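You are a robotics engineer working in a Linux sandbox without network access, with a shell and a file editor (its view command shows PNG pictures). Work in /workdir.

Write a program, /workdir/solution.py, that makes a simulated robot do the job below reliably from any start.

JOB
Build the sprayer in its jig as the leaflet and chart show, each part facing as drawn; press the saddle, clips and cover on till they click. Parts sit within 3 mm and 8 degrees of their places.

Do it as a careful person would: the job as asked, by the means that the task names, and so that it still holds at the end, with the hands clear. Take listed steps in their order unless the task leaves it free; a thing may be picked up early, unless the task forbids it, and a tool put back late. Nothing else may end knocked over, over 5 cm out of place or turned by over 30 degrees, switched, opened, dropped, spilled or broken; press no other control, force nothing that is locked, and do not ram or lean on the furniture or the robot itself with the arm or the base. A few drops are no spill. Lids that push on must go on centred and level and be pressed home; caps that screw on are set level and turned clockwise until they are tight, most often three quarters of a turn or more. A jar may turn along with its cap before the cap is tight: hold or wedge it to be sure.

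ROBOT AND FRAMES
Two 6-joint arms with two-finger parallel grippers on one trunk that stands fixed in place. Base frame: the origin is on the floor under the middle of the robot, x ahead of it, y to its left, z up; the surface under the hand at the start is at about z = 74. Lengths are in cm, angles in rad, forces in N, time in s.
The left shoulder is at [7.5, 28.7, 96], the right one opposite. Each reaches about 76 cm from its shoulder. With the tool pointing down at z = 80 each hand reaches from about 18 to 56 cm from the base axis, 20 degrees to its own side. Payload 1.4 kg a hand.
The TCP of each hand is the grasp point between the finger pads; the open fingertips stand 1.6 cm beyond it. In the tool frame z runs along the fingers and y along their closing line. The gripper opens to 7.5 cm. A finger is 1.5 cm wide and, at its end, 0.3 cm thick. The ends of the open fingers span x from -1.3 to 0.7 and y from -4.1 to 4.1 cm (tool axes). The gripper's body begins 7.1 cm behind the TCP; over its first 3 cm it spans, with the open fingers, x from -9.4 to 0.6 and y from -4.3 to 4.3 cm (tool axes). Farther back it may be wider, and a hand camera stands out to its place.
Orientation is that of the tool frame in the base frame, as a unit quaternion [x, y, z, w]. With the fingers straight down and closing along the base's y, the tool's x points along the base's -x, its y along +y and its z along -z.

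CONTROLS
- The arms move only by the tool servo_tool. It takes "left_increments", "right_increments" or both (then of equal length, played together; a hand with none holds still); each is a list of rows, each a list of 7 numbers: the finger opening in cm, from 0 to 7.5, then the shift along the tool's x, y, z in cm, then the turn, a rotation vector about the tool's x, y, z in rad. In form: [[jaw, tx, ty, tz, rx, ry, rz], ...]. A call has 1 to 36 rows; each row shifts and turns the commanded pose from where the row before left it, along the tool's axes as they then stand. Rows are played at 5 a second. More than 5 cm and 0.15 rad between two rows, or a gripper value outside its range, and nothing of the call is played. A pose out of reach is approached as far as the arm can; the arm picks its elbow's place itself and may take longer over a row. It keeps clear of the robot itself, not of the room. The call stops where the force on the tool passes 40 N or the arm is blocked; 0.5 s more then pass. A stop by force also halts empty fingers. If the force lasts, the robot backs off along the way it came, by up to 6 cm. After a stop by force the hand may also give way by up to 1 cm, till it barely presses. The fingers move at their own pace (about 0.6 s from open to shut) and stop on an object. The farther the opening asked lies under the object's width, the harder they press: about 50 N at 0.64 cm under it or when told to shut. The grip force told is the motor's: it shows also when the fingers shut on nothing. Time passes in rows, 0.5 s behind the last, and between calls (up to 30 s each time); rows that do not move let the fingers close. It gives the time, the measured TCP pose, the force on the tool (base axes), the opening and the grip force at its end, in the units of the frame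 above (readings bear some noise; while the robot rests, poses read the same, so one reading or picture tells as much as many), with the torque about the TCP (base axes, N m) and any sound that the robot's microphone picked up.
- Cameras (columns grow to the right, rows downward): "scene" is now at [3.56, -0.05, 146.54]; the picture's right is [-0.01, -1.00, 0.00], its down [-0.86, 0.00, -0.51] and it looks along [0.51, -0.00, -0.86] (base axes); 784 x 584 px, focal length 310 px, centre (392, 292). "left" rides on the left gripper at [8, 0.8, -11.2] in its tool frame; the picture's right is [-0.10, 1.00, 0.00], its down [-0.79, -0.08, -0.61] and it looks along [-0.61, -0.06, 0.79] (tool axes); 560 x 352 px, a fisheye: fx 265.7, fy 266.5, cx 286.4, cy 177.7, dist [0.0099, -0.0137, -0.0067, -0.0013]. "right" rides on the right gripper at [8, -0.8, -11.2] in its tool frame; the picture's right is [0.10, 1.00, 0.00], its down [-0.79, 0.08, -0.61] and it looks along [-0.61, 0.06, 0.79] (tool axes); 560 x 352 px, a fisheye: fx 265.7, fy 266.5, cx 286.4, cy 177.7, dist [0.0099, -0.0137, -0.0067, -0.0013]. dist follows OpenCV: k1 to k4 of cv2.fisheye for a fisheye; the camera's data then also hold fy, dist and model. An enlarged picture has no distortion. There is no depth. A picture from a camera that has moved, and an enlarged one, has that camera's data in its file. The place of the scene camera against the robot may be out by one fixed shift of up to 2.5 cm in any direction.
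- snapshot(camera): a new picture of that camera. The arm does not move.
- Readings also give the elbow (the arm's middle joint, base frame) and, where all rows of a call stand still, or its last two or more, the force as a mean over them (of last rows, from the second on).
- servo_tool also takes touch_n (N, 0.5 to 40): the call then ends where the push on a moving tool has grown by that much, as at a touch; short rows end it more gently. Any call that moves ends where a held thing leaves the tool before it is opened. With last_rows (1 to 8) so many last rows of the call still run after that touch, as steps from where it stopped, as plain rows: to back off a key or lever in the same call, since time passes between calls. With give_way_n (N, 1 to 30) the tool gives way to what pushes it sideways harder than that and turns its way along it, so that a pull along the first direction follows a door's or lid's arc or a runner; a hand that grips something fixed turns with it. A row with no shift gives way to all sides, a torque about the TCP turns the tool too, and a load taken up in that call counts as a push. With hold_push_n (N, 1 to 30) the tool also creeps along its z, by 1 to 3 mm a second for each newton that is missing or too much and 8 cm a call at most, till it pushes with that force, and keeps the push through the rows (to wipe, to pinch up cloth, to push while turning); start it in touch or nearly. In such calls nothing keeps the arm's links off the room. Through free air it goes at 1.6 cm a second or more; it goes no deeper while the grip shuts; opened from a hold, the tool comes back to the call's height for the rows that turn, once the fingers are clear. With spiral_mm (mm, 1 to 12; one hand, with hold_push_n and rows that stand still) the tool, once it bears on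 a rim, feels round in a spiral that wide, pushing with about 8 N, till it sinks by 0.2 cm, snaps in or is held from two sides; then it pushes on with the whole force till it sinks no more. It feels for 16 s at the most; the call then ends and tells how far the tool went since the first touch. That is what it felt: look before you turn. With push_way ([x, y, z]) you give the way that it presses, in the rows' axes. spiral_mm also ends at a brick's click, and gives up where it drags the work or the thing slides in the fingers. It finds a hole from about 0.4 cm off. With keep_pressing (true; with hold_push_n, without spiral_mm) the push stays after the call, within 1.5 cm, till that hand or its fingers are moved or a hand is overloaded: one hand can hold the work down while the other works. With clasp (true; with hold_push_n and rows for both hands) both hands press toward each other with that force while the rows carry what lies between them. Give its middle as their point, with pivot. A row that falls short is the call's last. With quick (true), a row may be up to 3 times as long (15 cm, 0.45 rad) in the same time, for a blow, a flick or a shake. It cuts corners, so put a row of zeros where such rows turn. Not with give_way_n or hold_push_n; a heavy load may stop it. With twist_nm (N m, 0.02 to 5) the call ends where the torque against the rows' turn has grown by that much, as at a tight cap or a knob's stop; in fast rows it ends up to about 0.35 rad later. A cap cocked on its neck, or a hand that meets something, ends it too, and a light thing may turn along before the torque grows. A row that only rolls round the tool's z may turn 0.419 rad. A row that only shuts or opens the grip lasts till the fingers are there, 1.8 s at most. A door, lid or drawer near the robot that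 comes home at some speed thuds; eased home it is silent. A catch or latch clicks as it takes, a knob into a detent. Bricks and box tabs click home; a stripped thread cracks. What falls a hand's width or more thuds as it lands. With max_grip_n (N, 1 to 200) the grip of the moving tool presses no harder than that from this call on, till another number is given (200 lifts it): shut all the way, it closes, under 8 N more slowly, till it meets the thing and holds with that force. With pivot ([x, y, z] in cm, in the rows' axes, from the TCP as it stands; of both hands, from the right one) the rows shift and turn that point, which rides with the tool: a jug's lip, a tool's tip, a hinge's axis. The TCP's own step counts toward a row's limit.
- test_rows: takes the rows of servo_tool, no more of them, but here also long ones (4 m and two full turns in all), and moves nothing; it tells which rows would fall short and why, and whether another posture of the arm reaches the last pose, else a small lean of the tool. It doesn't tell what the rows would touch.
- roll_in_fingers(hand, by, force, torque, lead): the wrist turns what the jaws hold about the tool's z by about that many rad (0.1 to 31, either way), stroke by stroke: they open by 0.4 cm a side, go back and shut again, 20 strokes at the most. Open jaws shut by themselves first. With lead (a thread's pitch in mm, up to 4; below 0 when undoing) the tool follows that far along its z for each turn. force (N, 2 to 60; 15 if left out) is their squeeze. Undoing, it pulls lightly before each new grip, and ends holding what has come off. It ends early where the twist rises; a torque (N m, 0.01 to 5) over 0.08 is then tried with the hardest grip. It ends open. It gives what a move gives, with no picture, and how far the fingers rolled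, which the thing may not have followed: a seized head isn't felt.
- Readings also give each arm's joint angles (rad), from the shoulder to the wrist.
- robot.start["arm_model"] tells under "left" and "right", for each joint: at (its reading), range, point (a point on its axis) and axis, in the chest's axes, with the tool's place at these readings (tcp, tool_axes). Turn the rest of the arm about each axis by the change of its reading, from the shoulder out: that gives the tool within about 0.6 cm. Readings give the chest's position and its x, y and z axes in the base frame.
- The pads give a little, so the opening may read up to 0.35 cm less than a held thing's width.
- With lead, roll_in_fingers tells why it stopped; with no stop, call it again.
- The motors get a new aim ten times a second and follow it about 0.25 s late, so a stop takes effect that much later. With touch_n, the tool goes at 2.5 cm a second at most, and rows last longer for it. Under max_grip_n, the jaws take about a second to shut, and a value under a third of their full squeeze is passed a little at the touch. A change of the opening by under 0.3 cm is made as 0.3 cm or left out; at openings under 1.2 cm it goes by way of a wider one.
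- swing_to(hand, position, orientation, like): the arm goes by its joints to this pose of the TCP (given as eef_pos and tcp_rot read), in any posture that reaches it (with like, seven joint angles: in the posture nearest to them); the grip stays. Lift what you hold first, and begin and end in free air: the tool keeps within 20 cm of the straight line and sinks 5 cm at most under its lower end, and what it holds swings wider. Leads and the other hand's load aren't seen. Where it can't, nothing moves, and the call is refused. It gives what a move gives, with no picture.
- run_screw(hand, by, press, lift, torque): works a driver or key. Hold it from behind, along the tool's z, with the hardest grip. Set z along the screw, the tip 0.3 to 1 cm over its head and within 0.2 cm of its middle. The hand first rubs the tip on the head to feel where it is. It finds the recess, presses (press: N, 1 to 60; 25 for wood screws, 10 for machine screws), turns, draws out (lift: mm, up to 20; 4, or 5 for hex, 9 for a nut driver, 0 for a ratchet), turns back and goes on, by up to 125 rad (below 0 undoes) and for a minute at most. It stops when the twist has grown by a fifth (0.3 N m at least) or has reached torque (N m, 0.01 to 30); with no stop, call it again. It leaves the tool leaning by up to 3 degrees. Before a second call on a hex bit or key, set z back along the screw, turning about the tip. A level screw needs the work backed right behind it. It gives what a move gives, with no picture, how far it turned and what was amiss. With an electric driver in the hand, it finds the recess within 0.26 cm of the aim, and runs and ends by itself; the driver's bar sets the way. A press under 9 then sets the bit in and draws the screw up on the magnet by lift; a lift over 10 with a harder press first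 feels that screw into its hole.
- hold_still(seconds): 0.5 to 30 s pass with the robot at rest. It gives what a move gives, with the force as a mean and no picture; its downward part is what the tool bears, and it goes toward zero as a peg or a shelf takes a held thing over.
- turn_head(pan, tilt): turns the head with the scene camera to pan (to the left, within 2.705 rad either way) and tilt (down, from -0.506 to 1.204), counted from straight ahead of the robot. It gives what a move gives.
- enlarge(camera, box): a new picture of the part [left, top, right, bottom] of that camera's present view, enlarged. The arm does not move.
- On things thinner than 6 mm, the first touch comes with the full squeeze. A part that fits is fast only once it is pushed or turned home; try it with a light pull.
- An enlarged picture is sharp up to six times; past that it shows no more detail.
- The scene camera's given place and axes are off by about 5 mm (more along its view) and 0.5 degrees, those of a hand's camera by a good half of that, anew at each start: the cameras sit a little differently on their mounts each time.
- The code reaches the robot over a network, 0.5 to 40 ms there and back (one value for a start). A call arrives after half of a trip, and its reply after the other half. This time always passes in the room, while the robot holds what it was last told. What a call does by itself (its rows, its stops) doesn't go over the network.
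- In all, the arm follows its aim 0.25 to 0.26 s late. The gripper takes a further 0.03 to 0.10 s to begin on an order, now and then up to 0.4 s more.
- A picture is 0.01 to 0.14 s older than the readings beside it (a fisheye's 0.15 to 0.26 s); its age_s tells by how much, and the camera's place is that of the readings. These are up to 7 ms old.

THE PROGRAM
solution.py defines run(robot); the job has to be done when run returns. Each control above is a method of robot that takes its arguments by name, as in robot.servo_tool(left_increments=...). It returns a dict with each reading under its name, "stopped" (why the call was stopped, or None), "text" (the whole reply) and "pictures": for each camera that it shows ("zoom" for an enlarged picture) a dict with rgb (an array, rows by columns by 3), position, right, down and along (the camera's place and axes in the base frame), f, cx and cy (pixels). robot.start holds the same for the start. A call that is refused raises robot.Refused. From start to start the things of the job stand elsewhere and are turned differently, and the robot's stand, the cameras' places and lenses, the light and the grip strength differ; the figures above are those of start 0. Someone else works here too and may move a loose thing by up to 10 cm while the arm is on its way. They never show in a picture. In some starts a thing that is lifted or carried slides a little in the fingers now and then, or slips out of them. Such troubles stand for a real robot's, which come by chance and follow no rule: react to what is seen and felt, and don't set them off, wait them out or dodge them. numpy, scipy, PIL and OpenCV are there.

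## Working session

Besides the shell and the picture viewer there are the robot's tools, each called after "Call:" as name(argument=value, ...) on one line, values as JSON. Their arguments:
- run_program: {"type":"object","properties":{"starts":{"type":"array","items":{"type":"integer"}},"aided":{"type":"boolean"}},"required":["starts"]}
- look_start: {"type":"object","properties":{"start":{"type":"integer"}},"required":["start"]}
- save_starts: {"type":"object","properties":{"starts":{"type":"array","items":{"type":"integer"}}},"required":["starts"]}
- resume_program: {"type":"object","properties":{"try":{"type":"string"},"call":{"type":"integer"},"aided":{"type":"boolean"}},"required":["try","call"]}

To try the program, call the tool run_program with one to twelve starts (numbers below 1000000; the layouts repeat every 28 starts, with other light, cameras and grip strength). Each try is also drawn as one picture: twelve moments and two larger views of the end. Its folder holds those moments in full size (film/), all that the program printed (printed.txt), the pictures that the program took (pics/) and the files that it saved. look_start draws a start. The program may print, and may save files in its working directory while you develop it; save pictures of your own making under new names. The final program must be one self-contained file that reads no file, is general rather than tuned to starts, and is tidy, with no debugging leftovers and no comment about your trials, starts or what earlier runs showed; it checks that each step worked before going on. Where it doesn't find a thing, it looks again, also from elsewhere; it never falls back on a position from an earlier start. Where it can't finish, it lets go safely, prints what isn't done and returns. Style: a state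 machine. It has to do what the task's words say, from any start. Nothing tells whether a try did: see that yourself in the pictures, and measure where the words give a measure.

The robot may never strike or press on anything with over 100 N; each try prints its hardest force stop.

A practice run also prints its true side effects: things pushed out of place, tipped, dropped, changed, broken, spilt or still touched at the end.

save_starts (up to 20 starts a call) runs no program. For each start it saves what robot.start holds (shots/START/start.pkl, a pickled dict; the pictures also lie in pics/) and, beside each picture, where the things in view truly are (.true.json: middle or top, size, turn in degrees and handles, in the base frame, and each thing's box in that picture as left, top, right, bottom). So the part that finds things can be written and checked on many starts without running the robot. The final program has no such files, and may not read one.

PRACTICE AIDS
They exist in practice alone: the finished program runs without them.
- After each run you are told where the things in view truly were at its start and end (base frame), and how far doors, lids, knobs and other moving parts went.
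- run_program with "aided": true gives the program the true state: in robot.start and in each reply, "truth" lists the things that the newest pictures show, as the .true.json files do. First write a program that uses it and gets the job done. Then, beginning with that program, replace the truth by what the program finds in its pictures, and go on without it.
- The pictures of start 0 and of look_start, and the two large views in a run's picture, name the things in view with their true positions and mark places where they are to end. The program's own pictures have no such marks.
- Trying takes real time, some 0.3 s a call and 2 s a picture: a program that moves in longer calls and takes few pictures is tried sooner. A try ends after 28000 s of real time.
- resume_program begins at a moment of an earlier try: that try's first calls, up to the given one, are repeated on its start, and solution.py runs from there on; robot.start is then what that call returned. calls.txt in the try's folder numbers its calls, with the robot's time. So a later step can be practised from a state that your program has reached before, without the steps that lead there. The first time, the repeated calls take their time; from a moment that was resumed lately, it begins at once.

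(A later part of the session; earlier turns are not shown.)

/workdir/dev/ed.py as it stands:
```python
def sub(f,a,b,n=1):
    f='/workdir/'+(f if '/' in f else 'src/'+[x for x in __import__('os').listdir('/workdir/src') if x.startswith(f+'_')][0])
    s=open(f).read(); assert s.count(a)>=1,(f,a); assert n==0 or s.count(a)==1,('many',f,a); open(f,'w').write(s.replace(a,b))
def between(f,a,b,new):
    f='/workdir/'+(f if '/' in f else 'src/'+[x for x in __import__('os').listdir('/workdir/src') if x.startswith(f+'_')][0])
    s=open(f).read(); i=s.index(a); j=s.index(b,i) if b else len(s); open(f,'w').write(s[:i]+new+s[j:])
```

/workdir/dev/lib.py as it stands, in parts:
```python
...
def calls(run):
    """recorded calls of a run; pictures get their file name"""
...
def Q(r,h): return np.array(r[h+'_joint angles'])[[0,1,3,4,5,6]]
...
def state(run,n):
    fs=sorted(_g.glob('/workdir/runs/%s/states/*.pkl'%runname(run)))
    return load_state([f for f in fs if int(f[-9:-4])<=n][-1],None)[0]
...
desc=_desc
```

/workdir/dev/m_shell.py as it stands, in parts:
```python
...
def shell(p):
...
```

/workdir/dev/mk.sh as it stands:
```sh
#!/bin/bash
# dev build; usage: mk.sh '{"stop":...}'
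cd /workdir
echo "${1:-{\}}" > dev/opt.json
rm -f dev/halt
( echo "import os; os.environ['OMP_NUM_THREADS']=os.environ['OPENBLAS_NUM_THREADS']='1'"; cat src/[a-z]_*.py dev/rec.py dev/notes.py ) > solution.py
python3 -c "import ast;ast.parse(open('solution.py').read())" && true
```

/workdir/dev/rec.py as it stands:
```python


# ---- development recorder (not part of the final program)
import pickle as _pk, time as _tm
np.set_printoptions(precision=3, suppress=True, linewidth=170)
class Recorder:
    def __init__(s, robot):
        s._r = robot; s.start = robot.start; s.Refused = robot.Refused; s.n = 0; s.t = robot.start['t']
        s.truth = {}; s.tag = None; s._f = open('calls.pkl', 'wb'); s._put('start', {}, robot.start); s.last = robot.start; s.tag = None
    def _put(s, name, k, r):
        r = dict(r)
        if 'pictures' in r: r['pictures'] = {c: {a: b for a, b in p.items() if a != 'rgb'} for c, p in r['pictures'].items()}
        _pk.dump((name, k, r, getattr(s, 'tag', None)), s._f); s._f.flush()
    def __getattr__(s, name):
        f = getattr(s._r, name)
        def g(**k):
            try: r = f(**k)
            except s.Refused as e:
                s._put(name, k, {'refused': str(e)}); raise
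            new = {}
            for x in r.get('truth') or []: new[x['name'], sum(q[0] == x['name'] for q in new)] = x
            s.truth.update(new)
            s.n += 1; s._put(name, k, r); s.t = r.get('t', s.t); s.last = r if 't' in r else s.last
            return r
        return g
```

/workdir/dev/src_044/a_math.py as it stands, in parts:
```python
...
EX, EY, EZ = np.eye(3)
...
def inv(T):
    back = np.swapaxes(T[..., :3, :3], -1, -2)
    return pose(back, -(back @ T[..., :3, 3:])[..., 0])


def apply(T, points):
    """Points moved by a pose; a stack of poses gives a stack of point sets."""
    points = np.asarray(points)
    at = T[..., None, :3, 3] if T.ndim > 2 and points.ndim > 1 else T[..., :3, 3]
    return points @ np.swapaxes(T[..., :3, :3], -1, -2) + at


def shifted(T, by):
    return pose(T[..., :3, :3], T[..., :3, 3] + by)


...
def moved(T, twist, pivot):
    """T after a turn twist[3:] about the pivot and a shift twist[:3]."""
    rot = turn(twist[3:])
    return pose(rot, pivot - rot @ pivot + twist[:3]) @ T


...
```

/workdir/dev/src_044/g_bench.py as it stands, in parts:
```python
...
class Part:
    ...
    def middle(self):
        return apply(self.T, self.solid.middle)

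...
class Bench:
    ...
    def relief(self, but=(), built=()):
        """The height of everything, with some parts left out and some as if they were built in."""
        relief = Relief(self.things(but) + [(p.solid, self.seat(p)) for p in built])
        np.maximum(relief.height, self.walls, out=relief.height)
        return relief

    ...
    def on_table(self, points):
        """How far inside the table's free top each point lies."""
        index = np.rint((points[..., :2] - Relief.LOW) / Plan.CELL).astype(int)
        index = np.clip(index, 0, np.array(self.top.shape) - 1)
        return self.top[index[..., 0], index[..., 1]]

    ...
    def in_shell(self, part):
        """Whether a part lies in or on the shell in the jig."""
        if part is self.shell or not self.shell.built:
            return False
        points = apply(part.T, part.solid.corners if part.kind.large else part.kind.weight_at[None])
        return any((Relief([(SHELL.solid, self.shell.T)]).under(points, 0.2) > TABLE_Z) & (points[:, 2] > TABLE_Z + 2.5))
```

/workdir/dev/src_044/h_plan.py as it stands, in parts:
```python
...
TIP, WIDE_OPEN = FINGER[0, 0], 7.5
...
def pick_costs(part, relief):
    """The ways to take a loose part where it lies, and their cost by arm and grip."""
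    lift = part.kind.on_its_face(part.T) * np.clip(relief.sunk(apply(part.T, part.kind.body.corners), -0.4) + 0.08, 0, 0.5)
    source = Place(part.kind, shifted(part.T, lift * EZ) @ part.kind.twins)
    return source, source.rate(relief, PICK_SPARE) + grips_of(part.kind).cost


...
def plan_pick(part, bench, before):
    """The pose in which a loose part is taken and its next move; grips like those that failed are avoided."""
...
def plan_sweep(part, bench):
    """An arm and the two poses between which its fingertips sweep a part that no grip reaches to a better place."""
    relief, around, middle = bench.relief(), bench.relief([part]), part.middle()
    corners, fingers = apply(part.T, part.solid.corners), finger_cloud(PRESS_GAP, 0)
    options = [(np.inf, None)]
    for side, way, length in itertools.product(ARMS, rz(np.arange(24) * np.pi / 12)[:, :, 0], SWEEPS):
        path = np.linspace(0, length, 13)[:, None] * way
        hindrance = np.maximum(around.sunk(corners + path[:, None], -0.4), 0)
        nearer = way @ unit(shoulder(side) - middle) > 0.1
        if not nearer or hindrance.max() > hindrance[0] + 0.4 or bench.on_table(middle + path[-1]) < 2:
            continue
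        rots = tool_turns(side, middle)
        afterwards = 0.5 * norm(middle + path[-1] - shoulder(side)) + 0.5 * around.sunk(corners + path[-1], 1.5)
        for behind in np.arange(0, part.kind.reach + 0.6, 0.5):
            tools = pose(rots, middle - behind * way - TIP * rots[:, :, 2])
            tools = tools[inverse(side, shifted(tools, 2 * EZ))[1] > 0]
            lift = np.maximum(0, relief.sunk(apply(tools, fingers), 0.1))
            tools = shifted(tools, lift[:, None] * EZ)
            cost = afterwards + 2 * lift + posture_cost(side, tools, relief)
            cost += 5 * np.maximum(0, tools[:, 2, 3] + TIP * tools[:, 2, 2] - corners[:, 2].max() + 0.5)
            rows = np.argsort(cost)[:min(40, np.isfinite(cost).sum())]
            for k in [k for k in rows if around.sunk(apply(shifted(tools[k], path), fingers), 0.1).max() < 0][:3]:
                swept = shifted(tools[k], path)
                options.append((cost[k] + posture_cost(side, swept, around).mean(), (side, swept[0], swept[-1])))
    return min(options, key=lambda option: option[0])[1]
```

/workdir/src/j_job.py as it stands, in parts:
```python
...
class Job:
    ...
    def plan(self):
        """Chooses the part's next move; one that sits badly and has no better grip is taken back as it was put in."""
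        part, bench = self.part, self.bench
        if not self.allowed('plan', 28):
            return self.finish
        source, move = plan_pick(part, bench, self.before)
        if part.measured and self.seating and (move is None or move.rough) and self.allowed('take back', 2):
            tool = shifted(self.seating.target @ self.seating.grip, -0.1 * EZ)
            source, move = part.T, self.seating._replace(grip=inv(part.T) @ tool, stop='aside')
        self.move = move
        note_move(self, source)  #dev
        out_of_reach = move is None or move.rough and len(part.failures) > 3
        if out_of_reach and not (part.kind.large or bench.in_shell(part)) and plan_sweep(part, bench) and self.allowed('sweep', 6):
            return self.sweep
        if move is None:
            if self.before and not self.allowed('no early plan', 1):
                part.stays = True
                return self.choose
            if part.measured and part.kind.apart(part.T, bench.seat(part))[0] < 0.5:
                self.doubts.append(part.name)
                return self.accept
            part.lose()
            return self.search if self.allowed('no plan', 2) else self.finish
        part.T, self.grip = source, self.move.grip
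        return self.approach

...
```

```bash
cd /workdir/dev; cat > t_132.py <<'EOF'
from lib import *
j=state('039_start76',996);b=j.bench;p=b.parts[-1]
for q in b.parts: vars(q).setdefault('confirmed',False)
T0=p.T;print(p.middle(),b.shell.middle())
for dx,dy,a in ((0,0,0),(0.7,0,0),(1.4,0,0),(2,0,0),(0.7,1.5,0),(0.7,-1.5,0),(.7,0,.05),(.7,0,-.05),(3,0,0),(5,0,0)):
    p.T=moved(T0,np.r_[dx,dy,0,0,0,a],apply(T0,p.solid.middle));t=time.time()
    src,start=pick_costs(p,b.relief([p]))
    src,m=plan_pick(p,b,())
    print(dx,dy,a,np.isfinite(start).sum(1),start.min(1).round(1),m and (m.side,m.stop,round(m.cost,1),desc(m.side,src@m.grip),desc(m.side,m.target@m.grip)),round(time.time()-t))
EOF
python3 t_132.py; grep -n "def handle_pads" -A12 ../src/e_models.py; grep -n "def cover_solid" -A25 ../src/e_models.py;  grep -n "def outline_pieces\|def shell_solid" -A25 ../src/e_models.py | head -60
```

```text
[ 71.094 -25.843  75.426] [62.777  4.066 77.484]
0 0 0 [ 0 50] [inf 3.9] (-1, 'table', np.float64(29.1), '[72.99 -33.17 76.36] t52 az7 r0 sl2.6', '[61.99 -41.85 76.31] t52 az-75 r0 sl2.9') 1
0.7 0 0 [ 0 32] [inf 3.8] (-1, 'table', np.float64(29.6), '[73.53 -33.19 76.48] t52 az7 r0 sl2.1', '[61.95 -41.69 76.43] t52 az-75 r0 sl3.0') 0
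1.4 0 0 [ 0 22] [inf 4.2] (-1, 'table', np.float64(30.5), '[74.07 -33.21 76.60] t52 az7 r0 sl1.5', '[61.91 -41.54 76.55] t52 az-75 r0 sl3.0') 0
2 0 0 [ 0 12] [inf 4.9] (-1, 'table', np.float64(31.6), '[74.67 -33.21 76.60] t52 az7 r0 sl0.9', '[61.91 -41.54 76.55] t52 az-75 r0 sl3.0') 0
0.7 1.5 0 [ 0 33] [inf 3.8] (-1, 'table', np.float64(29.5), '[73.53 -31.69 76.48] t52 az7 r0 sl2.2', '[61.95 -41.69 76.43] t52 az-75 r0 sl3.0') 0
0.7 -1.5 0 [ 0 31] [inf 3.8] (-1, 'table', np.float64(29.8), '[73.53 -34.69 76.48] t52 az7 r0 sl1.9', '[61.95 -41.69 76.43] t52 az-75 r0 sl3.0') 0
0.7 0 0.05 [ 0 28] [inf 3.9] (-1, 'table', np.float64(30.3), '[73.74 -33.12 76.60] t52 az10 r0 sl1.7', '[61.91 -41.54 76.55] t52 az-75 r0 sl3.0') 0
0.7 0 -0.05 [ 0 39] [inf 3.8] (-1, 'table', np.float64(29.2), '[73.32 -33.25 76.36] t52 az4 r0 sl2.4', '[61.99 -41.85 76.31] t52 az-75 r0 sl2.9') 0
3 0 0 [0 3] [inf 6.6] None 0
5 0 0 [0 0] [inf inf] None 0
262:def handle_pads(z):
263-    return [Pad(1, (0.19, 1.70), [((-6.3, 0.4), z)]), Pad(1, (5.70, 9.31), [((-6.3, 0.4), z)]),
264-            Pad(0, (-9.25, -7.23), [((2.6, 4.8), z)])]
265-
266-
267-PUMP = Kind([box((-1.29, 1.29), (-0.78, 1.75), (-1.3, 1.3), 'black', bevel=0.15),
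268-             box((-1.29, 1.29), (-1.75, -0.78), (-1.3, 1.3), 'cream', bevel=0.15),
269-             rod(0.3, 1, -2.29, -1.75, 'cream', (0, -0.11), bevel=0.04, sides=16),
270-             box((-0.19, 0.19), (0.465, 1.465), (1.3, 1.305), 'white'),
271-             prism([(-0.64, 0.465), (0.64, 0.465), (0, -0.4)], 2, 1.3, 1.305, 'white')],
272-            'black', [pad(1, 1.75, square(1.15, 1.15)), pad(0, 1.3, square(1.6, 1.15)),
273-                      pad(2, 1.3, square(1.15, 1.6))], entry=1.11)
274-MOTOR = Kind(banded(1.35, 1, (-2.1, 1.46, 2.1), ('silver', 'red'))
116:def cover_solid():
117-    pieces = []
118-    for radius, top, span in ((3.05, 2.53, (-11.1, 11.1)), (3.25, 2.75, (-0.24, 9.38))):
119-        dome = [(BARREL + radius * math.cos(a), 0.7 + (top - 0.7) * math.sin(a)) for a in np.linspace(0, np.pi, 17)]
120-        pieces.append(prism([(BARREL + radius, 0)] + dome + [(BARREL - radius, 0)], 1, *span, 'white'))
121-    edge = [(0, 0)] + [(0.26 * (1 - math.cos(a)), 1.68 + 0.26 * math.sin(a)) for a in np.linspace(0, np.pi / 2, 4)]
122-    pieces += loft([(handle_outline(-inset, 4.5), z) for inset, z in edge]
123-                   + [(window_outline(inset), z) for inset, z in edge[::-1]], 'white')
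124-    return Solid(pieces + [rod(0.32, 2, 1.93, 1.944, 'any', at, sides=12) for at in HANDLE_POSTS])
125-
126-
127-# The jig's blocks: the axis they face along, their inner face, the way outward, and their span.
128-BLOCKS = [(1, 9.426, 1, (-5.01, -1.5)), (1, 0.156, -1, (-5.01, -1.5)), (0, -9.293, -1, (3.03, 6.55)),
129-          (0, 9.348, 1, (5.04, 8.05)), (0, 9.237, 1, (-10.28, -8.05)), (0, 2.823, -1, (-10.28, -8.05))]
130-BLOCK_THICKNESS, BLOCK_HEIGHT = 1.25, 2.82
131-
132-
133-def jig_solid():
134-    pads = [((-8.84, -7.63), (1.02, 8.57), 1.0), ((4.83, 7.25), (8.05, 9.06), 0.38),
135-            ((4.83, 7.25), (0.51, 2.53), 0.28), ((4.83, 7.25), (-9.57, -8.56), 0.38)]
136-    return Solid([box((-11.25, 11.25), (-13.1, 13.1), (-PLATE, 0), 'grey', bevel=0.1)]
137-                 + [chamfered(axis, face, way, BLOCK_THICKNESS, span, 0, BLOCK_HEIGHT, 0.4, 'blue')
138-                    for axis, face, way, span in BLOCKS]
139-                 + [box(x, y, (0, height), 'blue') for x, y, height in pads])
140-
141-
78:def shell_solid():
79-    deep, floor = -2.3, -1.64
80-    pieces = [rod(1.42, 0, 2.13, 2.89, 'grey', (-6.02, 0.05), bevel=0.1),
81-              prism(circle(0.3, (-6.02, 0.05), 8), 0, 1.6, 2.13, 'grey', sharp=False)]
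82-    for way in (-1, 1):
83-        end = [(3.25, 0), (8.75, 0), (8.5, -1.2), (7.2, -2.2), (4.8, -2.2), (3.5, -1.2)]
84-        pieces += [box(sorted(BARREL + way * np.array([2.75, 3.05])), (-11.1, 11.1), (-0.5, 0), 'grey'),
85-                   box(sorted(BARREL + way * np.array([3.05, 3.25])), (-0.24, 9.38), (-0.5, 0), 'grey'),
86-                   prism(end, 1, *sorted((way * 10.7, way * 11.1)), 'grey')]
87-    for a in np.arange(8) * np.pi / 8:
88-        section = [(BARREL + r * math.cos(t), -0.45 - (r - 1.0) * math.sin(t))
89-                   for r, t in ((2.75, a), (3.05, a), (3.05, a + np.pi / 8), (2.75, a + np.pi / 8))]
90-        pieces.append(prism(section, 1, -11.1, 11.1, 'grey', sharp=False))
91-    for outer, inner, low in ((handle_outline(), handle_outline(-0.31), floor),
92-                              (window_outline(0.31), window_outline(), -1.95)):
93-        pieces += loft([(outer, low), (outer, 0), (inner, 0), (inner, low)], 'grey')
94-    pieces += loft([(handle_outline(-0.2), -1.95), (handle_outline(), floor), (window_outline(0.1), floor),
95-                    (window_outline(0.1), -1.95)], 'grey', sharp=False)
96-    for outside, inside, way in ((0.19, 0.5, 1), (9.31, 9.0, -1)):
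97-        pieces += [box((1.4, 2.9), sorted((outside, inside)), (floor, 0), 'grey'),
98-                   prism([(2.9, inside), (1.9, inside), (2.9, inside + way)], 2, floor, 0, 'grey', sharp=False)]
99-    for posts, top in ((BARREL_POSTS, 1.165), (HANDLE_POSTS, 1.05)):
100-        pieces += [rod(0.265, 2, -1.5, top, 'grey', at, sides=12) for at in posts]
101-    pieces += cradle(0, SEATS['pump motor'], (1.387, 2.136), -1.31, (8.307, 5.104), deep)
102-    pieces += cradle(0, SEATS['water pump'], (1.336, 1.784), -1.16, (3.252, 1.851), deep)
103-    pieces += cradle(0, SEATS['inline filter'], (0.935, 1.63), -0.855, (-1.196, -3.39), deep)
```

```bash
cd /workdir/dev; grep -B3 -A3 "TRAVEL MISS" ../runs/0{36,39,42}_*/log.txt | cut -c9-190 | head -70; cat > m_q3.py <<'EOF'
from lib import *
import os
for run in sorted(os.listdir('/workdir/runs')):
    if run[:3] not in('039','042'): continue
    L=calls(run);m=[]
    for n,(name,k,r,t) in enumerate(L):
        if name=='servo_tool':
            for h in('left','right'):
                if h+'_increments' in k: m.append((Q(r,h)[2],n,h[0]))
    m.sort();print(run,[(round(float(a),2),n,h) for a,n,h in m[:3]])
EOF
python3 m_q3.py
```

```text
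036_start100/log.txt-    gap 3.42 3.50 F [1.60 1.70 0.00]
036_start100/log.txt-    184 held 0.42 [-0.075 0.001 -0.047] [0.50 -0.90 -0.60] n201 s0.0%
036_start100/log.txt-184 t=327 real=378 carry water pump
036_start100/log.txt:    TRAVEL MISS [-0.50 -0.32 -1.07]
036_start100/log.txt-186 t=333 real=382 align water pump
036_start100/log.txt-    187 held 0.55 [-0.11 -0.02 0.41] [-0.00 2.40 0.10] n204 s2.0%
036_start100/log.txt-    188 base 0.84 [0.26 0.14 0.10] [0.00 -0.00 -0.10] n850 s-0.0%

036_start100/log.txt-    REPLY 1122.10 stopped in row 8 (left hand): the arm was blocked (hand on something outside); the commanded pose is now the measured one ['heard'] ['heard: sn
036_start100/log.txt-784 t=1127 real=1148 check far cell clip
036_start100/log.txt-    786 base 0.73 [0.072 -0.021 0.026] [0.10 0.00 -0.10] n934 s-0.0%
036_start100/log.txt:    TRAVEL MISS [-0.81 0.02 -0.90]
036_start100/log.txt-    790 base 0.74 [0.06 0.15 -0.17] [0.30 0.30 -0.50] n1029 s0.0%
036_start100/log.txt-    790 placed0 0.70 [0.000 -0.001 -0.008] [0.10 0.60 0.00] n290 s-1.7%
036_start100/log.txt-    CHECK far cell clip 0.01 0.62

036_start100/log.txt-    REPLY 1305.80 stopped in row 9 (left hand): the arm was blocked (hand on something outside); the commanded pose is now the measured one ['heard'] ['heard: sn
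036_start100/log.txt-919 t=1311 real=1327 check motor saddle
036_start100/log.txt-    921 base 0.78 [-0.003 -0.060 0.061] [-0.10 -0.10 -0.20] n889 s0.0%
036_start100/log.txt:    TRAVEL MISS [-0.33 0.38 -1.07]
036_start100/log.txt-    925 base 0.69 [-0.05 -0.26 -0.14] [-0.00 0.20 -0.40] n695 s0.0%
036_start100/log.txt-    925 placed0 0.81 [-0.004 -0.007 0.038] [-0.20 -0.40 1.40] n342 s-1.2%
036_start100/log.txt-    CHECK motor saddle 0.04 1.47

036_start100/log.txt-    gap 1.46 1.51 F [-1.60 -0.50 0.50]
036_start100/log.txt-    940 held 0.76 [0.046 0.029 -0.018] [-0.10 0.10 -0.20] n326 s0.0%
036_start100/log.txt-940 t=1348 real=1357 carry vented cover
036_start100/log.txt:    TRAVEL MISS [-0.43 -0.12 -1.13]
036_start100/log.txt-942 t=1354 real=1362 align vented cover
036_start100/log.txt-    943 held 0.65 [0.011 -0.009 -0.021] [0.10 0.00 0.10] n333 s-0.0%
036_start100/log.txt-    943 base 0.68 [0.27 -0.14 0.06] [0.20 0.10 -0.10] n439 s0.0%

036_start100/log.txt-1010 t=1447 real=1464 check vented cover
036_start100/log.txt-    1011 base 0.48 [-0.054 0.058 -0.009] [-0.20 -0.30 -0.60] n161 s0.0%
036_start100/log.txt-    1011 base 0.48 [-0.09 0.07 0.01] [-0.30 -0.60 -0.80] n166 s-0.0%
036_start100/log.txt:    TRAVEL MISS [-0.09 -0.20 -1.47]
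036_start100/log.txt-    1014 base 0.80 [0.06 -0.12 -0.13] [0.10 0.00 0.00] n181 s0.0%
036_start100/log.txt-    1014 placed0 0.79 [0.07 0.12 0.08] [0.00 0.10 -0.10] n811 s-0.2%
036_start100/log.txt-    CHECK vented cover 0.14 0.16

036_start48/log.txt-0 t=0 real=0 set_up 
036_start48/log.txt-    cal left 7 6
036_start48/log.txt:    TRAVEL MISS [0.80 0.88 0.05]
036_start48/log.txt-    cal right 5 11
036_start48/log.txt-    calibration [0.06 -0.01 -0.01 -0.10 0.07 0.09 -0.24 -0.22 0.10 0.00 0.00 0.00] [-0.05 -0.01 0.01 -0.00 0.00 -0.03 0.10 -0.02 0.45 -0.01 -0.00 -0.00 0.04 -1.86
036_start48/log.txt-38 t=65 real=74 survey 

036_start48/log.txt-272 t=441 real=461 plan inlet valve
036_start48/log.txt-    R w2.2 c7.4 [44.09 5.93 76.49] t53 az60 r0 sl16.9 -> [67.02 -1.87 79.75] t53 az-3 r0 sl1.0 seat
036_start48/log.txt-272 t=441 real=462 approach inlet valve
036_start48/log.txt:    TRAVEL MISS [0.79 0.73 -0.05]
036_start48/log.txt-    276 sight 0.56 [0.54 0.48 0.16] [-0.20 -0.30 0.50]  s0.1%
036_start48/log.txt-    278 sight 0.49 [-0.11 0.10 0.09] [0.30 0.00 0.00]  s-0.2%
036_start48/log.txt-    reach [-0.061 -0.027 -0.058] [1.10 0.50 -1.00] open 1.80

036_start48/log.txt-410 t=638 real=631 plan brass jet
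036_start48/log.txt-    R w1.9 c7.4 [42.87 -4.74 76.20] t7 az-60 r0 sl8.6 -> [67.29 -5.59 79.65] t53 az-3 r0 sl2.6 seat
036_start48/log.txt-410 t=638 real=632 approach brass jet
036_start48/log.txt:    TRAVEL MISS [0.65 1.15 -0.24]
036_start48/log.txt-    414 sight 0.51 [0.19 -0.02 -0.09] [0.00 -0.10 -2.90]  s0.8%
036_start48/log.txt-    faced 15.75
036_start48/log.txt-    416 sight 0.50 [-0.058 0.050 0.010] [0.10 -0.10 0.80]  s-0.7%

036_start48/log.txt-489 t=746 real=742 plan lamp board
036_start48/log.txt-    R w0.2 c9.1 [54.24 3.87 78.34] t55 az-17 r14 sl3.8 -> [65.84 -3.78 79.91] t53 az-3 r0 sl3.0 seat
036_start48/log.txt-489 t=746 real=742 approach lamp board
036_start48/log.txt:    TRAVEL MISS [0.83 0.88 -0.09]
036_start48/log.txt-    493 sight 0.58 [0.28 -0.23 0.09] [-0.20 0.70 -1.50]  s0.1%
036_start48/log.txt-    495 sight 0.60 [0.10 0.00 0.05] [-0.00 -0.10 0.30]  s0.1%
036_start48/log.txt-    reach [0.044 0.009 0.049] [-1.90 -1.80 2.60] open 0.80
039_start63 [(0.64, 218, 'l'), (0.64, 217, 'l'), (0.65, 221, 'l')]
039_start64 [(0.53, 293, 'l'), (0.54, 291, 'l'), (0.55, 113, 'r')]
039_start65 [(0.62, 62, 'r'), (0.66, 58, 'r'), (0.67, 61, 'r')]
039_start66 [(0.55, 63, 'l'), (0.6, 58, 'l'), (0.61, 60, 'l')]
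039_start67 [(0.56, 750, 'r'), (0.59, 743, 'r'), (0.59, 748, 'r')]
039_start69 [(0.66, 280, 'l'), (0.68, 285, 'l'), (0.7, 278, 'l')]
039_start71 [(0.5, 482, 'r'), (0.5, 490, 'r'), (0.5, 489, 'r')]
039_start73 [(0.75, 855, 'l'), (0.75, 856, 'l'), (0.78, 843, 'l')]
039_start76 [(0.6, 327, 'r'), (0.61, 316, 'r'), (0.61, 851, 'r')]
039_start81 [(0.6, 110, 'r'), (0.61, 69, 'l'), (0.62, 109, 'r')]
042_start112 [(0.56, 142, 'l'), (0.59, 140, 'l'), (0.59, 282, 'r')]
042_start113 [(0.54, 927, 'r'), (0.66, 280, 'l'), (0.67, 287, 'l')]
042_start114 [(0.64, 65, 'l'), (0.68, 62, 'l'), (0.69, 424, 'l')]
042_start115 [(0.64, 654, 'r'), (0.67, 69, 'r'), (0.69, 68, 'r')]
042_start116 [(0.64, 711, 'r'), (0.64, 707, 'r'), (0.64, 710, 'r')]
042_start117 [(0.57, 393, 'l'), (0.57, 396, 'l'), (0.58, 378, 'l')]
042_start118 [(0.76, 901, 'l'), (0.76, 900, 'l'), (0.78, 260, 'l')]
042_start119 [(0.63, 224, 'l'), (0.66, 226, 'l'), (0.66, 228, 'l')]
042_start120 [(0.67, 566, 'r'), (0.67, 287, 'l'), (0.67, 573, 'r')]
042_start121 [(0.56, 519, 'r'), (0.56, 515, 'r'), (0.56, 516, 'r')]
042_start122 [(0.62, 65, 'l'), (0.62, 69, 'l'), (0.63, 64, 'l')]
042_start123 [(0.53, 764, 'r'), (0.55, 766, 'r'), (0.57, 767, 'r')]
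```

```bash
cd /workdir/dev; cat > t_132.py <<'EOF'
from lib import *
j=state('039_start76',996);b=j.bench;p=b.parts[-1]
for q in b.parts: vars(q).setdefault('confirmed',False)
T0=p.T;print(p.middle(),b.shell.middle(),p.kind.reach,b.on_table(apply(T0,p.solid.corners)).min())
for dx,dy,a in ((3,0,0),(5,0,0),(4,-8,0.3),(4,-5,-.5),(4,-8,1.2),(6,-8,-1.5),(8,-5,3.1)):
    p.T=moved(T0,np.r_[dx,dy,0,0,0,a],apply(T0,p.solid.middle));t=time.time()
    print(dx,dy,a,'on table',b.on_table(apply(p.T,p.solid.corners)).min().round(1))
    for k in range(6):
        src,m=plan_pick(p,b,())
        if m:
            print('   ',m.side,m.stop,round(m.cost,1));p.T=m.target
            if m.stop=='seat':break
        else:
            t=time.time();s=plan_sweep(p,b)
            print('    sweep',s and (s[0],desc(s[0],s[1]),(s[2]-s[1])[:2,3].round(1),'tip in cover',apply(inv(p.T)@s[1],TIP*EZ).round(1)),round(time.time()-t))
            if not s: break
            p.T=shifted(p.T,(s[2]-s[1])[:3,3]*.7)
EOF
timeout 550 python3 t_132.py
```

```text
[ 71.094 -25.843  75.426] [62.777  4.066 77.484] 14.338845839188036 3.056
3 0 0 on table -4.2
    sweep (-1, '[73.08 -25.90 77.51] t40 az3 r38 sl2.6', array([-7.,  0.]), 'tip in cover', array([0. , 0. , 2.2])) 4
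    -1 table 28.3
    -1 table 17.8
    -1 seat 6.4
5 0 0 on table -24.7
    sweep (-1, '[75.01 -25.37 77.41] t48 az-24 r48 sl2.4', array([-7.,  0.]), 'tip in cover', array([0. , 0. , 2.3])) 3
    -1 table 29.2
    -1 table 17.8
    -1 seat 6.4
4 -8 0.3 on table -29.4
    sweep (-1, '[74.30 -32.90 76.33] t55 az-3 r24 sl2.6', array([-3.5, -6.1]), 'tip in cover', array([-0.8, -0.6,  1.4])) 4
    sweep (-1, '[72.50 -36.88 76.44] t50 az-7 r11 sl2.4', array([-2.8, -2.8]), 'tip in cover', array([-1.4, -0.5,  1.4])) 4
    sweep (-1, '[71.22 -42.91 76.44] t50 az-9 r11 sl2.8', array([-3.5,  6.1]), 'tip in cover', array([-0.3,  3.5,  1.4])) 5
    sweep (-1, '[67.94 -34.31 76.86] t25 az-5 r24 sl2.6', array([-1. , -3.9]), 'tip in cover', array([-1. , -1.2,  1.4])) 1
    sweep (-1, '[66.38 -52.87 76.54] t45 az-8 r11 sl3.0', array([0., 7.]), 'tip in cover', array([ 6. , 13.2,  1.3])) 1
    -1 table 30.8
4 -5 -0.5 on table 1.1
    -1 table 29.9
    -1 table 17.8
    -1 seat 6.4
4 -8 1.2 on table -16.8
    sweep (-1, '[73.98 -33.78 76.94] t45 az-3 r43 sl3.1', array([-6.8, -1.8]), 'tip in cover', array([0. , 0. , 1.8])) 5
    sweep (-1, '[69.57 -35.05 77.25] t30 az-5 r29 sl2.7', array([-6.1, -3.5]), 'tip in cover', array([0. , 0. , 1.8])) 7
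    -1 seat 9.1
6 -8 -1.5 on table -29.4
    sweep (-1, '[75.89 -33.78 77.42] t50 az-3 r50 sl1.8', array([-7.,  0.]), 'tip in cover', array([0. , 0. , 2.4])) 2
    -1 table 17.7
    -1 seat 6.4
8 -5 3.1 on table -42.0
    -1 seat 8.1
```

```bash
cd /workdir/dev; python3 - <<'EOF'
from ed import *
sub('j',"if out_of_reach and not (part.kind.large or bench.in_shell(part)) and plan_sweep","if out_of_reach and not bench.in_shell(part) and plan_sweep")
sub('h',"np.arange(0, part.kind.reach + 0.6, 0.5)","np.arange(0, min(part.kind.reach + 0.6, 5), 0.5)")
EOF
cd ..; dev/mk.sh '{}'
```

```text
(no output)
```

Call:
run_program(starts=[124,132])

```text
start 124: the program ran to its end; ended at 1833 s after 1250 calls; force stops 1, the hardest at 40 N; side effects: none; picture: runs/046_start124/film.png
truly, at the start (base frame, cm): lower shell middle [63.3, 32.0, 75.8], turned -91.0 degrees; pump motor middle [45.7, 53.0, 75.8], turned -115.0 degrees; water pump middle [38.5, 4.8, 75.3], turned -97.0 degrees; inline filter middle [40.6, 15.5, 74.9], turned 132.0 degrees; inlet valve middle [45.1, 21.1, 75.0], turned -68.0 degrees; lamp board middle [41.5, 41.8, 76.4], turned -92.0 degrees; brass jet middle [66.3, 51.5, 74.8], turned 66.0 degrees; battery cell middle [52.6, 1.4, 75.9], turned -23.0 degrees; control board middle [44.4, -19.2, 76.1], turned -93.0 degrees; charging board middle [46.6, -25.5, 76.1], turned -93.0 degrees; trigger switch middle [37.9, -15.5, 75.5], turned -3.0 degrees; motor saddle middle [63.6, 17.0, 75.6], turned 40.0 degrees; cell clip middle [49.8, -33.4, 75.0], turned -92.0 degrees; cell clip middle [39.4, -44.4, 74.6], turned 144.0 degrees; vented cover middle [62.2, -25.3, 75.3], turned -91.0 degrees; kitting board middle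 [44.0, 39.3, 75.0], turned -92.0 degrees
truly, at the end (base frame, cm): lower shell middle [55.8, 7.1, 77.3], turned -89.0 degrees; pump motor middle [76.4, 12.7, 75.4], turned -90.0 degrees; water pump middle [61.8, 9.0, 78.1], turned -88.0 degrees; inline filter middle [61.9, 4.9, 78.0], turned 91.0 degrees; inlet valve middle [61.1, 1.2, 78.2], turned -89.0 degrees; lamp board middle [61.9, -0.8, 78.0], turned -89.0 degrees; brass jet middle [62.0, -2.6, 77.9], turned -89.0 degrees; battery cell middle [52.5, 14.5, 78.2], turned -89.0 degrees; control board middle [52.8, 8.0, 78.0], turned -89.0 degrees; charging board middle [47.6, 11.6, 78.0], turned -89.0 degrees; trigger switch middle [57.9, 11.1, 78.3], turned 91.0 degrees; motor saddle middle [61.7, 13.9, 78.6], turned 92.0 degrees; cell clip middle [54.0, 14.6, 78.5], turned 90.0 degrees; cell clip middle [51.0, 14.5, 78.5], turned 91.0 degrees; vented cover middle [62.2, -25.3, 75.3], turned -91.0 degrees; kitting board middle [44.0, 39.3, 75.0], turned -92.0 degrees
Not done: pump motor, vented cover
calls 1250 sim 1832.6 real 2879

start 132: the program ran to its end; ended at 1995 s after 1360 calls; force stops 0; side effects: none; picture: runs/046_start132/film.png
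truly, at the start (base frame, cm): lower shell middle [68.5, 27.0, 75.8], turned -86.0 degrees; pump motor middle [49.6, 59.2, 75.3], turned 80.0 degrees; water pump middle [40.3, 4.3, 75.3], turned 0.0 degrees; inline filter middle [45.0, 20.6, 74.9], turned -168.0 degrees; inlet valve middle [43.1, 15.9, 75.0], turned 140.0 degrees; lamp board middle [44.5, 40.3, 76.4], turned -89.0 degrees; brass jet middle [42.3, 22.7, 74.8], turned 46.0 degrees; battery cell middle [74.7, -5.6, 75.4], turned 59.0 degrees; control board middle [48.6, -18.7, 76.1], turned -90.0 degrees; charging board middle [51.3, -24.8, 76.1], turned -90.0 degrees; trigger switch middle [45.1, -9.4, 75.5], turned -77.0 degrees; motor saddle middle [57.8, 9.7, 75.6], turned 178.0 degrees; cell clip middle [56.5, -40.9, 74.6], turned -13.0 degrees; cell clip middle [46.0, 0.8, 74.6], turned 133.0 degrees; vented cover middle [70.4, -22.3, 75.3], turned 100.0 degrees; kitting board middle [47.1, 37.9, 75.0], turned -89.0 degrees
truly, at the end (base frame, cm): lower shell middle [60.8, 6.9, 77.3], turned -91.0 degrees; pump motor middle [66.9, 13.2, 78.0], turned -91.0 degrees; water pump middle [66.8, 8.7, 78.1], turned -90.0 degrees; inline filter middle [66.7, 4.6, 78.0], turned 90.0 degrees; inlet valve middle [65.9, 0.9, 78.2], turned -91.0 degrees; brass jet middle [66.7, -2.9, 77.9], turned -90.0 degrees; battery cell middle [57.6, 14.5, 78.2], turned 90.0 degrees; control board middle [57.8, 7.9, 78.0], turned -91.0 degrees; charging board middle [52.7, 11.7, 78.0], turned -91.0 degrees; trigger switch middle [63.0, 10.9, 78.3], turned -91.0 degrees; motor saddle middle [66.9, 13.5, 78.6], turned -89.0 degrees; cell clip middle [59.1, 14.5, 78.5], turned -91.0 degrees; cell clip middle [56.1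, 14.5, 78.5], turned 89.0 degrees; vented cover middle [60.8, 6.9, 79.3], turned -90.0 degrees; kitting board middle [47.1, 37.9, 75.0], turned -89.0 degrees; parts bin middle [5.0, -93.0, 91.0], turned 180.0 degrees
The sprayer is built.
calls 1360 sim 1994.8 real 3062
```

```bash
cd /workdir/runs; grep -n "motor saddle" 046_start124/log.txt | grep " t=" | cut -c1-60 | tr '\n' ';' | cut -c1-1500; echo; grep -m1 -A3 "cal left" 046_start124/log.txt | cut -c1-330; grep -n "TRAVEL MISS" 046_start124/log.txt
```

```text
26:78 t=141 real=192 plan motor saddle;28:78 t=141 real=192 approach motor saddle;32:89 t=157 real=209 grasp motor saddle;35:92 t=160 real=214 carry motor saddle;36:93 t=166 real=219 put_down motor saddle;39:96 t=169 real=224 release motor saddle;41:100 t=175 real=228 relocate motor saddle;43:101 t=175 real=230 choose motor saddle;688:938 t=1276 real=1937 plan motor saddle;690:938 t=1276 real=1938 approach motor saddle;693:942 t=1282 real=1948 look_again motor saddle;695:944 t=1289 real=1958 plan motor saddle;697:944 t=1289 real=1958 approach motor saddle;701:955 t=1306 real=1981 grasp motor saddle;704:958 t=1310 real=1988 carry motor saddle;706:960 t=1316 real=1999 align motor saddle;714:964 t=1321 real=2016 recover motor saddle;715:966 t=1324 real=2024 carry motor saddle;716:967 t=1326 real=2027 align motor saddle;728:983 t=1344 real=2070 insert motor saddle;735:989 t=1354 real=2092 release motor saddle;737:993 t=1360 real=2106 check motor saddle;744:998 t=1366 real=2120 press motor saddle;750:1012 t=1387 real=2149 check motor saddle;755:1017 t=1392 real=2162 accept motor saddle;756:1017 t=1392 real=2162 choose motor saddle;

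    cal left 7 7
    cal right 7 14
    calibration [-0.01 -0.00 0.02 0.09 0.01 0.02 -0.25 -0.09 0.15 -0.00 -0.01 -0.00] [0.00 0.00 0.01 0.07 -0.02 -0.06 0.07 -0.11 0.51 -0.00 -0.00 -0.00 -1.01 1.26 0.01] [1.00 13.00 1.00 7.00 9.00 3.00 6.00 41.00 2.00 4.00 2.00 1.00 6.00 2.00 1.00 1.00 1.00 2.00 1.00 1.00 1.00 1.00 1.00 1.00 1.00 1.00 1.00 1.00]
41 t=76 real=97 survey 
90:    TRAVEL MISS [-0.72 0.16 -1.13]
132:    TRAVEL MISS [-0.48 -0.18 -1.18]
174:    TRAVEL MISS [-0.51 0.34 -0.88]
705:    TRAVEL MISS [-2.04 -0.07 -1.34]
```

```bash
cd /workdir/runs; grep -m1 -A3 "cal left" 046_start132/log.txt | cut -c1-330; n=$(grep -n "inspect vented" 046_start132/log.txt | head -1 | cut -d: -f1); tail -n +$n 046_start132/log.txt | grep -v "step\|base\|held" | cut -c1-170 | head -70
```

```text
    cal left 7 6
    TRAVEL MISS [0.83 0.82 -0.05]
    cal right 5 11
    calibration [0.06 -0.00 -0.02 -0.09 0.07 0.09 -0.19 0.01 0.01 0.01 0.01 0.00] [-0.05 -0.01 0.01 -0.00 0.01 -0.02 -0.13 -0.07 0.51 -0.00 -0.00 0.00 1.05 -2.64 -0.04] [9.00 13.00 4.00 8.00 9.00 2.00 6.00 5.00 2.00 1.00 5.00 7.00 1.00 1.00 2.00 2.00 1.00 1.00 1.00 0.00 1.00 1.00 1.00]
1252 t=1813 real=2770 inspect vented cover
    SHELL 0.73 0.86 [0.02 -0.11 0.02 -0.01 -0.00 0.09]
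1254 t=1816 real=2775 choose vented cover
1254 t=1816 real=2775 plan vented cover
    R w3.6 c27.4 [72.91 -33.19 76.36] t52 az7 r0 sl2.7 -> [61.99 -41.85 76.31] t52 az-75 r0 sl2.9 table
1254 t=1816 real=2775 approach vented cover
    TRAVEL MISS [0.97 0.86 -0.11]
    1258 sight 0.51 [-0.09 -0.08 -0.22] [-0.50 -0.20 0.00]  s0.0%
    1260 sight 0.30 [0.16 0.16 0.00] [0.10 -0.40 0.40]  s0.0%
    reach [-0.070 -0.010 -0.012] [-1.80 0.40 0.20] open 1.80
1263 t=1834 real=2796 grasp vented cover
    gap 3.53 3.61 F [0.60 -0.40 0.00]
1266 t=1837 real=2802 carry vented cover
1267 t=1842 real=2808 put_down vented cover
    down [0.04 -0.03 -0.18 0.00 -0.00 -0.00] [2.90 0.60 1.40]
1270 t=1845 real=2814 release vented cover
    released 4.44 [-0.019 -0.004 0.004]
1274 t=1851 real=2821 relocate vented cover
    1275 sight 0.31 [0.06 0.17 -0.01] [-0.30 0.30 -0.40]  s0.0%
1275 t=1851 real=2822 choose vented cover
1275 t=1851 real=2822 inspect vented cover
    SHELL 0.67 0.83 [-0.001 -0.007 0.020 0.018 -0.003 0.007]
1277 t=1856 real=2829 choose vented cover
1277 t=1856 real=2829 plan vented cover
    R w2.0 c17.5 [67.01 -47.94 76.44] t52 az15 r0 sl3.9 -> [62.94 -43.02 76.26] t53 az-75 r0 sl2.1 table
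1277 t=1856 real=2829 approach vented cover
    1279 sight 0.59 [0.04 0.30 -0.30] [-0.40 -0.50 0.00]  s0.0%
    1281 sight 0.43 [0.09 0.15 0.04] [-0.10 -0.00 0.00]  s0.0%
    reach [-0.023 -0.072 0.013] [-1.40 1.20 1.00] open 1.80
1286 t=1869 real=2847 grasp vented cover
    gap 1.93 2.02 F [0.90 -1.00 0.80]
1289 t=1873 real=2854 carry vented cover
1290 t=1878 real=2863 put_down vented cover
    down [-0.11 0.02 -0.15 0.00 -0.00 -0.00] [-2.50 -0.40 0.40]
1293 t=1882 real=2870 release vented cover
    released 2.83 [0.33 -0.02 0.40]
1297 t=1887 real=2877 relocate vented cover
    1298 sight 0.51 [0.19 0.14 -0.07] [-0.40 0.70 0.40]  s0.0%
1298 t=1887 real=2878 choose vented cover
1298 t=1887 real=2878 inspect vented cover
    SHELL 0.69 0.82 [-0.005 -0.006 0.015 0.010 0.002 -0.009]
1300 t=1891 real=2884 choose vented cover
1300 t=1891 real=2884 plan vented cover
    R w1.5 c6.1 [68.19 -44.87 76.04] t52 az15 r0 sl3.9 -> [58.79 5.13 80.04] t53 az-3 r0 sl3.4 seat
1300 t=1891 real=2885 approach vented cover
    1302 sight 0.46 [0.22 0.04 -0.11] [-0.50 -0.90 0.20]  s0.0%
    1304 sight 0.35 [-0.03 0.12 -0.14] [0.20 0.10 0.30]  s0.0%
    reach [-0.052 0.028 0.057] [4.10 -1.10 -1.00] open 1.80
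1313 t=1909 real=2906 grasp vented cover
    gap 1.44 1.51 F [-0.50 0.10 -0.20]
1316 t=1913 real=2914 carry vented cover
1317 t=1919 real=2925 align vented cover
    align [0.55 -0.25 -2.56] [-0.15 -2.34 -0.49]
    align [-0.02 0.08 0.18] [0.21 -2.03 -0.75]
    align [-0.09 -0.06 0.22] [-0.04 -0.03 0.13]
1330 t=1933 real=2960 insert vented cover
    inserted rise 0.40 [-0.10 -0.10 0.21]
1333 t=1937 real=2973 release vented cover
    released 2.34 [0.028 0.038 0.010]
1337 t=1945 real=2985 check vented cover
    1340 placed0 0.66 [0.00 -0.08 0.20] [-0.00 0.20 -0.10] n740 s-0.2%
    CHECK vented cover 0.20 0.20
1340 t=1951 real=2996 mend vented cover
1340 t=1951 real=2996 press vented cover
    press left [64.47 5.23 81.83] t30 az-23 r29 sl2.6
    touch [-0.14 0.01 0.24] [-2.30 0.20 1.80]
    REPLY 1974.20 stopped in row 10 (left hand): the arm was blocked (hand on something outside); the commanded pose is now the measured one ['heard'] ['heard: snap', 'st
1355 t=1980 real=3046 check vented cover
    1358 placed0 0.67 [-0.02 0.13 -0.03] [-0.20 0.10 -0.30] n641 s0.0%
    CHECK vented cover 0.07 0.35
```

```bash
cd /workdir/runs; sed -n 688,800p 046_start124/log.txt | cut -c1-200 | grep -v "step" | head -75; cd ../dev; cat > t_124.py <<'EOF'
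from lib import *
L=calls('046_start124')
for n in range(957,968):
    name,k,r,t=L[n]
    if name=='servo_tool':
        print(n,len(k['left_increments']),Q(r,'left').round(3),r['left_eef_pos'],r['left_contact_force'],r['stopped'])
print(L[959][2]['text'][:300])
j=state('046_start124',958);a=j.arm;print(a.offsets,a.command,a.motors,a.T)
EOF
python3 t_124.py
```

```text
938 t=1276 real=1937 plan motor saddle
    L w3.6 c8.5 [35.65 21.94 76.02] t37 az92 r1 sl13.5 -> [59.54 15.61 79.68] t53 az-89 r0 sl0.7 seat
938 t=1276 real=1938 approach motor saddle
    940 sight 0.30 [0.13 0.11 -0.04] [0.60 -0.60 -0.10]  s-1.3%
    942 sight 0.12 [-0.027 0.068 0.048] [0.20 0.40 0.00]  s-0.8%
942 t=1282 real=1948 look_again motor saddle
    944 sight 0.26 [-0.03 0.02 -0.10] [0.10 0.10 0.40]  s-0.7%
944 t=1289 real=1958 plan motor saddle
    L w3.6 c11.1 [35.74 22.33 76.09] t38 az91 r0 sl13.6 -> [59.54 15.83 79.56] t53 az-89 r0 sl0.7 seat
944 t=1289 real=1958 approach motor saddle
    946 sight 0.14 [0.04 -0.03 0.25] [0.20 0.20 -0.40]  s-0.6%
    948 sight 0.14 [-0.016 0.034 0.071] [-0.00 0.40 -0.30]  s-1.2%
    reach [-0.075 0.072 -0.038] [-0.20 -0.40 2.10] open 1.80
955 t=1306 real=1981 grasp motor saddle
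    gap 3.55 3.62 F [-0.80 -0.60 2.10]
    958 held 0.51 [0.05 -0.06 -0.16] [-0.80 0.10 1.70] n210 s-0.9%
958 t=1310 real=1988 carry motor saddle
    TRAVEL MISS [-2.04 -0.07 -1.34]
960 t=1316 real=1999 align motor saddle
    961 held 0.57 [-0.032 -0.014 -0.030] [-0.60 -0.20 0.40] n147 s-0.7%
    962 base 0.32 [0.19 0.06 0.11] [0.20 -0.00 0.30] n394 s0.0%
    962 base 0.29 [0.51 -0.23 0.07] [0.00 0.00 0.10] n637 s0.0%
    962 base 0.51 [1.21 -0.28 0.05] [-0.10 0.20 -0.60] n661 s0.0%
    align [3.29 -0.19 -0.18] [1.74 -6.08 1.23]
    REPLY 1321.20 stopped in row 2 (left hand): the force on the tool passed its limit at 40 N (the readings are from after the stop); the commanded pose is now the measured one [] ['stopped in row 2 
    STOPPED Stopped('stopped in row 2 (left hand): the force on the tool passed its limit at 40 N (the readings are from after the stop); the commanded pose is now the measured one') gap 3.55 [0.40 -0
964 t=1321 real=2016 recover motor saddle
966 t=1324 real=2024 carry motor saddle
967 t=1326 real=2027 align motor saddle
    968 held 0.59 [0.003 0.002 -0.006] [-0.10 0.10 0.10] n179 s-0.9%
    969 base 0.30 [0.15 -0.10 0.19] [0.10 0.10 0.00] n512 s-0.0%
    969 base 0.26 [0.18 -0.27 0.14] [-0.00 0.00 0.30] n752 s0.0%
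    969 base 0.52 [1.16 -0.48 0.08] [-0.30 0.30 -0.60] n771 s-0.0%
    align [1.62 -0.53 -1.21] [-0.47 -1.91 0.96]
    975 held 0.64 [0.001 0.004 0.002] [-0.20 -0.00 -0.00] n181 s-0.8%
    975 base 0.74 [0.24 -0.00 -0.03] [0.00 -0.10 -0.10] n205 s0.0%
    align [0.52 -0.10 -0.61] [-0.04 -0.73 0.50]
    981 held 0.63 [0.033 0.016 -0.040] [-0.20 -0.10 -0.30] n186 s-1.2%
    981 base 0.73 [-0.051 0.019 -0.089] [0.10 0.10 0.00] n181 s-0.0%
    align [0.03 -0.07 -0.24] [0.05 -0.19 -0.35]
983 t=1344 real=2070 insert motor saddle
    989 held 0.62 [-0.052 -0.023 0.037] [0.70 0.10 0.40] n140 s-0.9%
    989 base 0.65 [0.04 -0.10 -0.00] [-0.10 0.20 0.20] n162 s0.0%
    inserted rise 0.25 [-0.13 0.08 0.24]
989 t=1354 real=2092 release motor saddle
    released 4.45 [0.00 0.07 -0.36]
993 t=1360 real=2106 check motor saddle
    995 base 0.46 [-0.51 0.04 -0.37] [0.20 0.80 0.20] n541 s-0.0%
    995 base 0.45 [-0.50 0.06 -0.35] [0.30 0.80 0.20] n902 s-0.0%
    995 base 0.51 [-0.49 0.14 -0.43] [-0.10 1.10 0.30] n919 s-0.1%
    998 base 0.61 [0.07 -0.25 -0.22] [0.20 0.30 0.20] n786 s-0.0%
    998 placed0 0.79 [0.03 -0.02 0.12] [0.00 -0.00 -1.30] n385 s-2.0%
    CHECK motor saddle 0.12 1.31
998 t=1366 real=2120 press motor saddle
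    press left [59.42 14.44 81.39] t25 az0 r0 sl3.0
    1001 base 0.77 [0.54 -0.14 -0.11] [0.10 0.30 0.10] n730 s-0.0%
    touch [-0.09 -0.01 0.18] [-2.50 0.80 0.50]
    REPLY 1381.60 None ['heard'] ['heard: snap']
    push 17 [-0.53 -0.10 0.92] [0.40 -0.70 17.20] 1
1012 t=1387 real=2149 check motor saddle
    1014 base 0.81 [0.17 -0.07 0.05] [0.000 -0.000 -0.000] n818 s-0.0%
    1017 base 0.74 [0.13 -0.31 -0.07] [-0.10 -0.00 -0.20] n623 s-0.0%
    1017 placed0 0.90 [0.002 -0.003 0.044] [-0.30 -0.50 0.90] n396 s-1.4%
    CHECK motor saddle 0.04 1.09
1017 t=1392 real=2162 accept motor saddle
1017 t=1392 real=2162 choose motor saddle
1017 t=1392 real=2162 inspect vented cover
    SHELL 0.67 0.89 [0.05 -0.11 0.03 0.01 -0.00 -0.08]
    UNSEATED pump motor
1019 t=1395 real=2166 choose vented cover
1019 t=1395 real=2166 check pump motor
    1022 base 0.73 [0.14 -0.09 -0.14] [-0.00 0.20 0.10] n732 s0.0%
    1025 base 0.76 [0.25 0.09 -0.08] [0.30 0.10 0.30] n736 s-0.0%
    1025 placed0 0.18 [-0.07 -0.26 0.30] [-0.60 -0.00 -0.10] n415 s0.2%
    CHECK pump motor 0.40 0.61
957 6 [ 0.627  0.859  1.714  0.883  2.075 -0.848] [37.67, 20.6, 77.39] [0.2, -0.3, -0.6] None
959 19 [ 0.08   1.244  0.695  1.026  0.623 -1.388] [59.78, 14.68, 80.81] [-8.4, 0.7, 1.0] None
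960 4 [ 0.08   1.244  0.695  1.026  0.623 -1.386] [59.78, 14.65, 80.86] [-4.9, 0.3, -0.3] None
963 6 [ 0.087  1.271  0.569  0.862  0.649 -1.365] [65.36, 14.12, 83.8] [-27.6, 0.4, 3.1] None
964 9 [ 0.086  1.295  0.583  0.867  0.639 -1.367] [64.59, 14.12, 82.02] [0.4, -0.6, -1.3] stopped in row 2 (left hand): the force on the tool passed its limit at 40 N (the readings are from after the stop); the commanded pose is now the measured one
965 4 [ 0.086  1.292  0.574  0.85   0.639 -1.367] [65.16, 14.08, 82.54] [9.8, 0.0, -0.3] None
966 5 [ 0.089  1.204  0.656  0.827  0.656 -1.34 ] [64.94, 14.12, 85.01] [4.3, 0.5, 0.6] None
967 6 [ 0.089  1.234  0.656  1.     0.665 -1.377] [61.33, 14.63, 82.1] [4.0, -0.1, -0.6] None
t: 1314.6
left_eef_pos: [59.78, 14.68, 80.81]
left_tcp_rot: [0.623, 0.632, -0.313, 0.338]
left_contact_force: [-8.4, 0.7, 1.0]
left_ft_torque: [-0.03, -0.05, -0.04]
left_finger_gap: 3.55
left_gripper_force: 12.3
left_joint angles: [0.08, 1.244, 0.0, 0.695, 1.026, 0.623, -1.388]
left_elbow: [32.91, 2
[-0.013 -0.001  0.018  0.09   0.007  0.022] [ 0.627  0.852  1.716  0.91   2.071 -0.849] [ 0.626  0.858  1.714  0.883  2.076 -0.848] [[-0.015  1.    -0.009 35.915]
 [ 0.796  0.017  0.605 22.295]
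 [ 0.606  0.002 -0.796 78.256]
 [ 0.     0.     0.     1.   ]]
```

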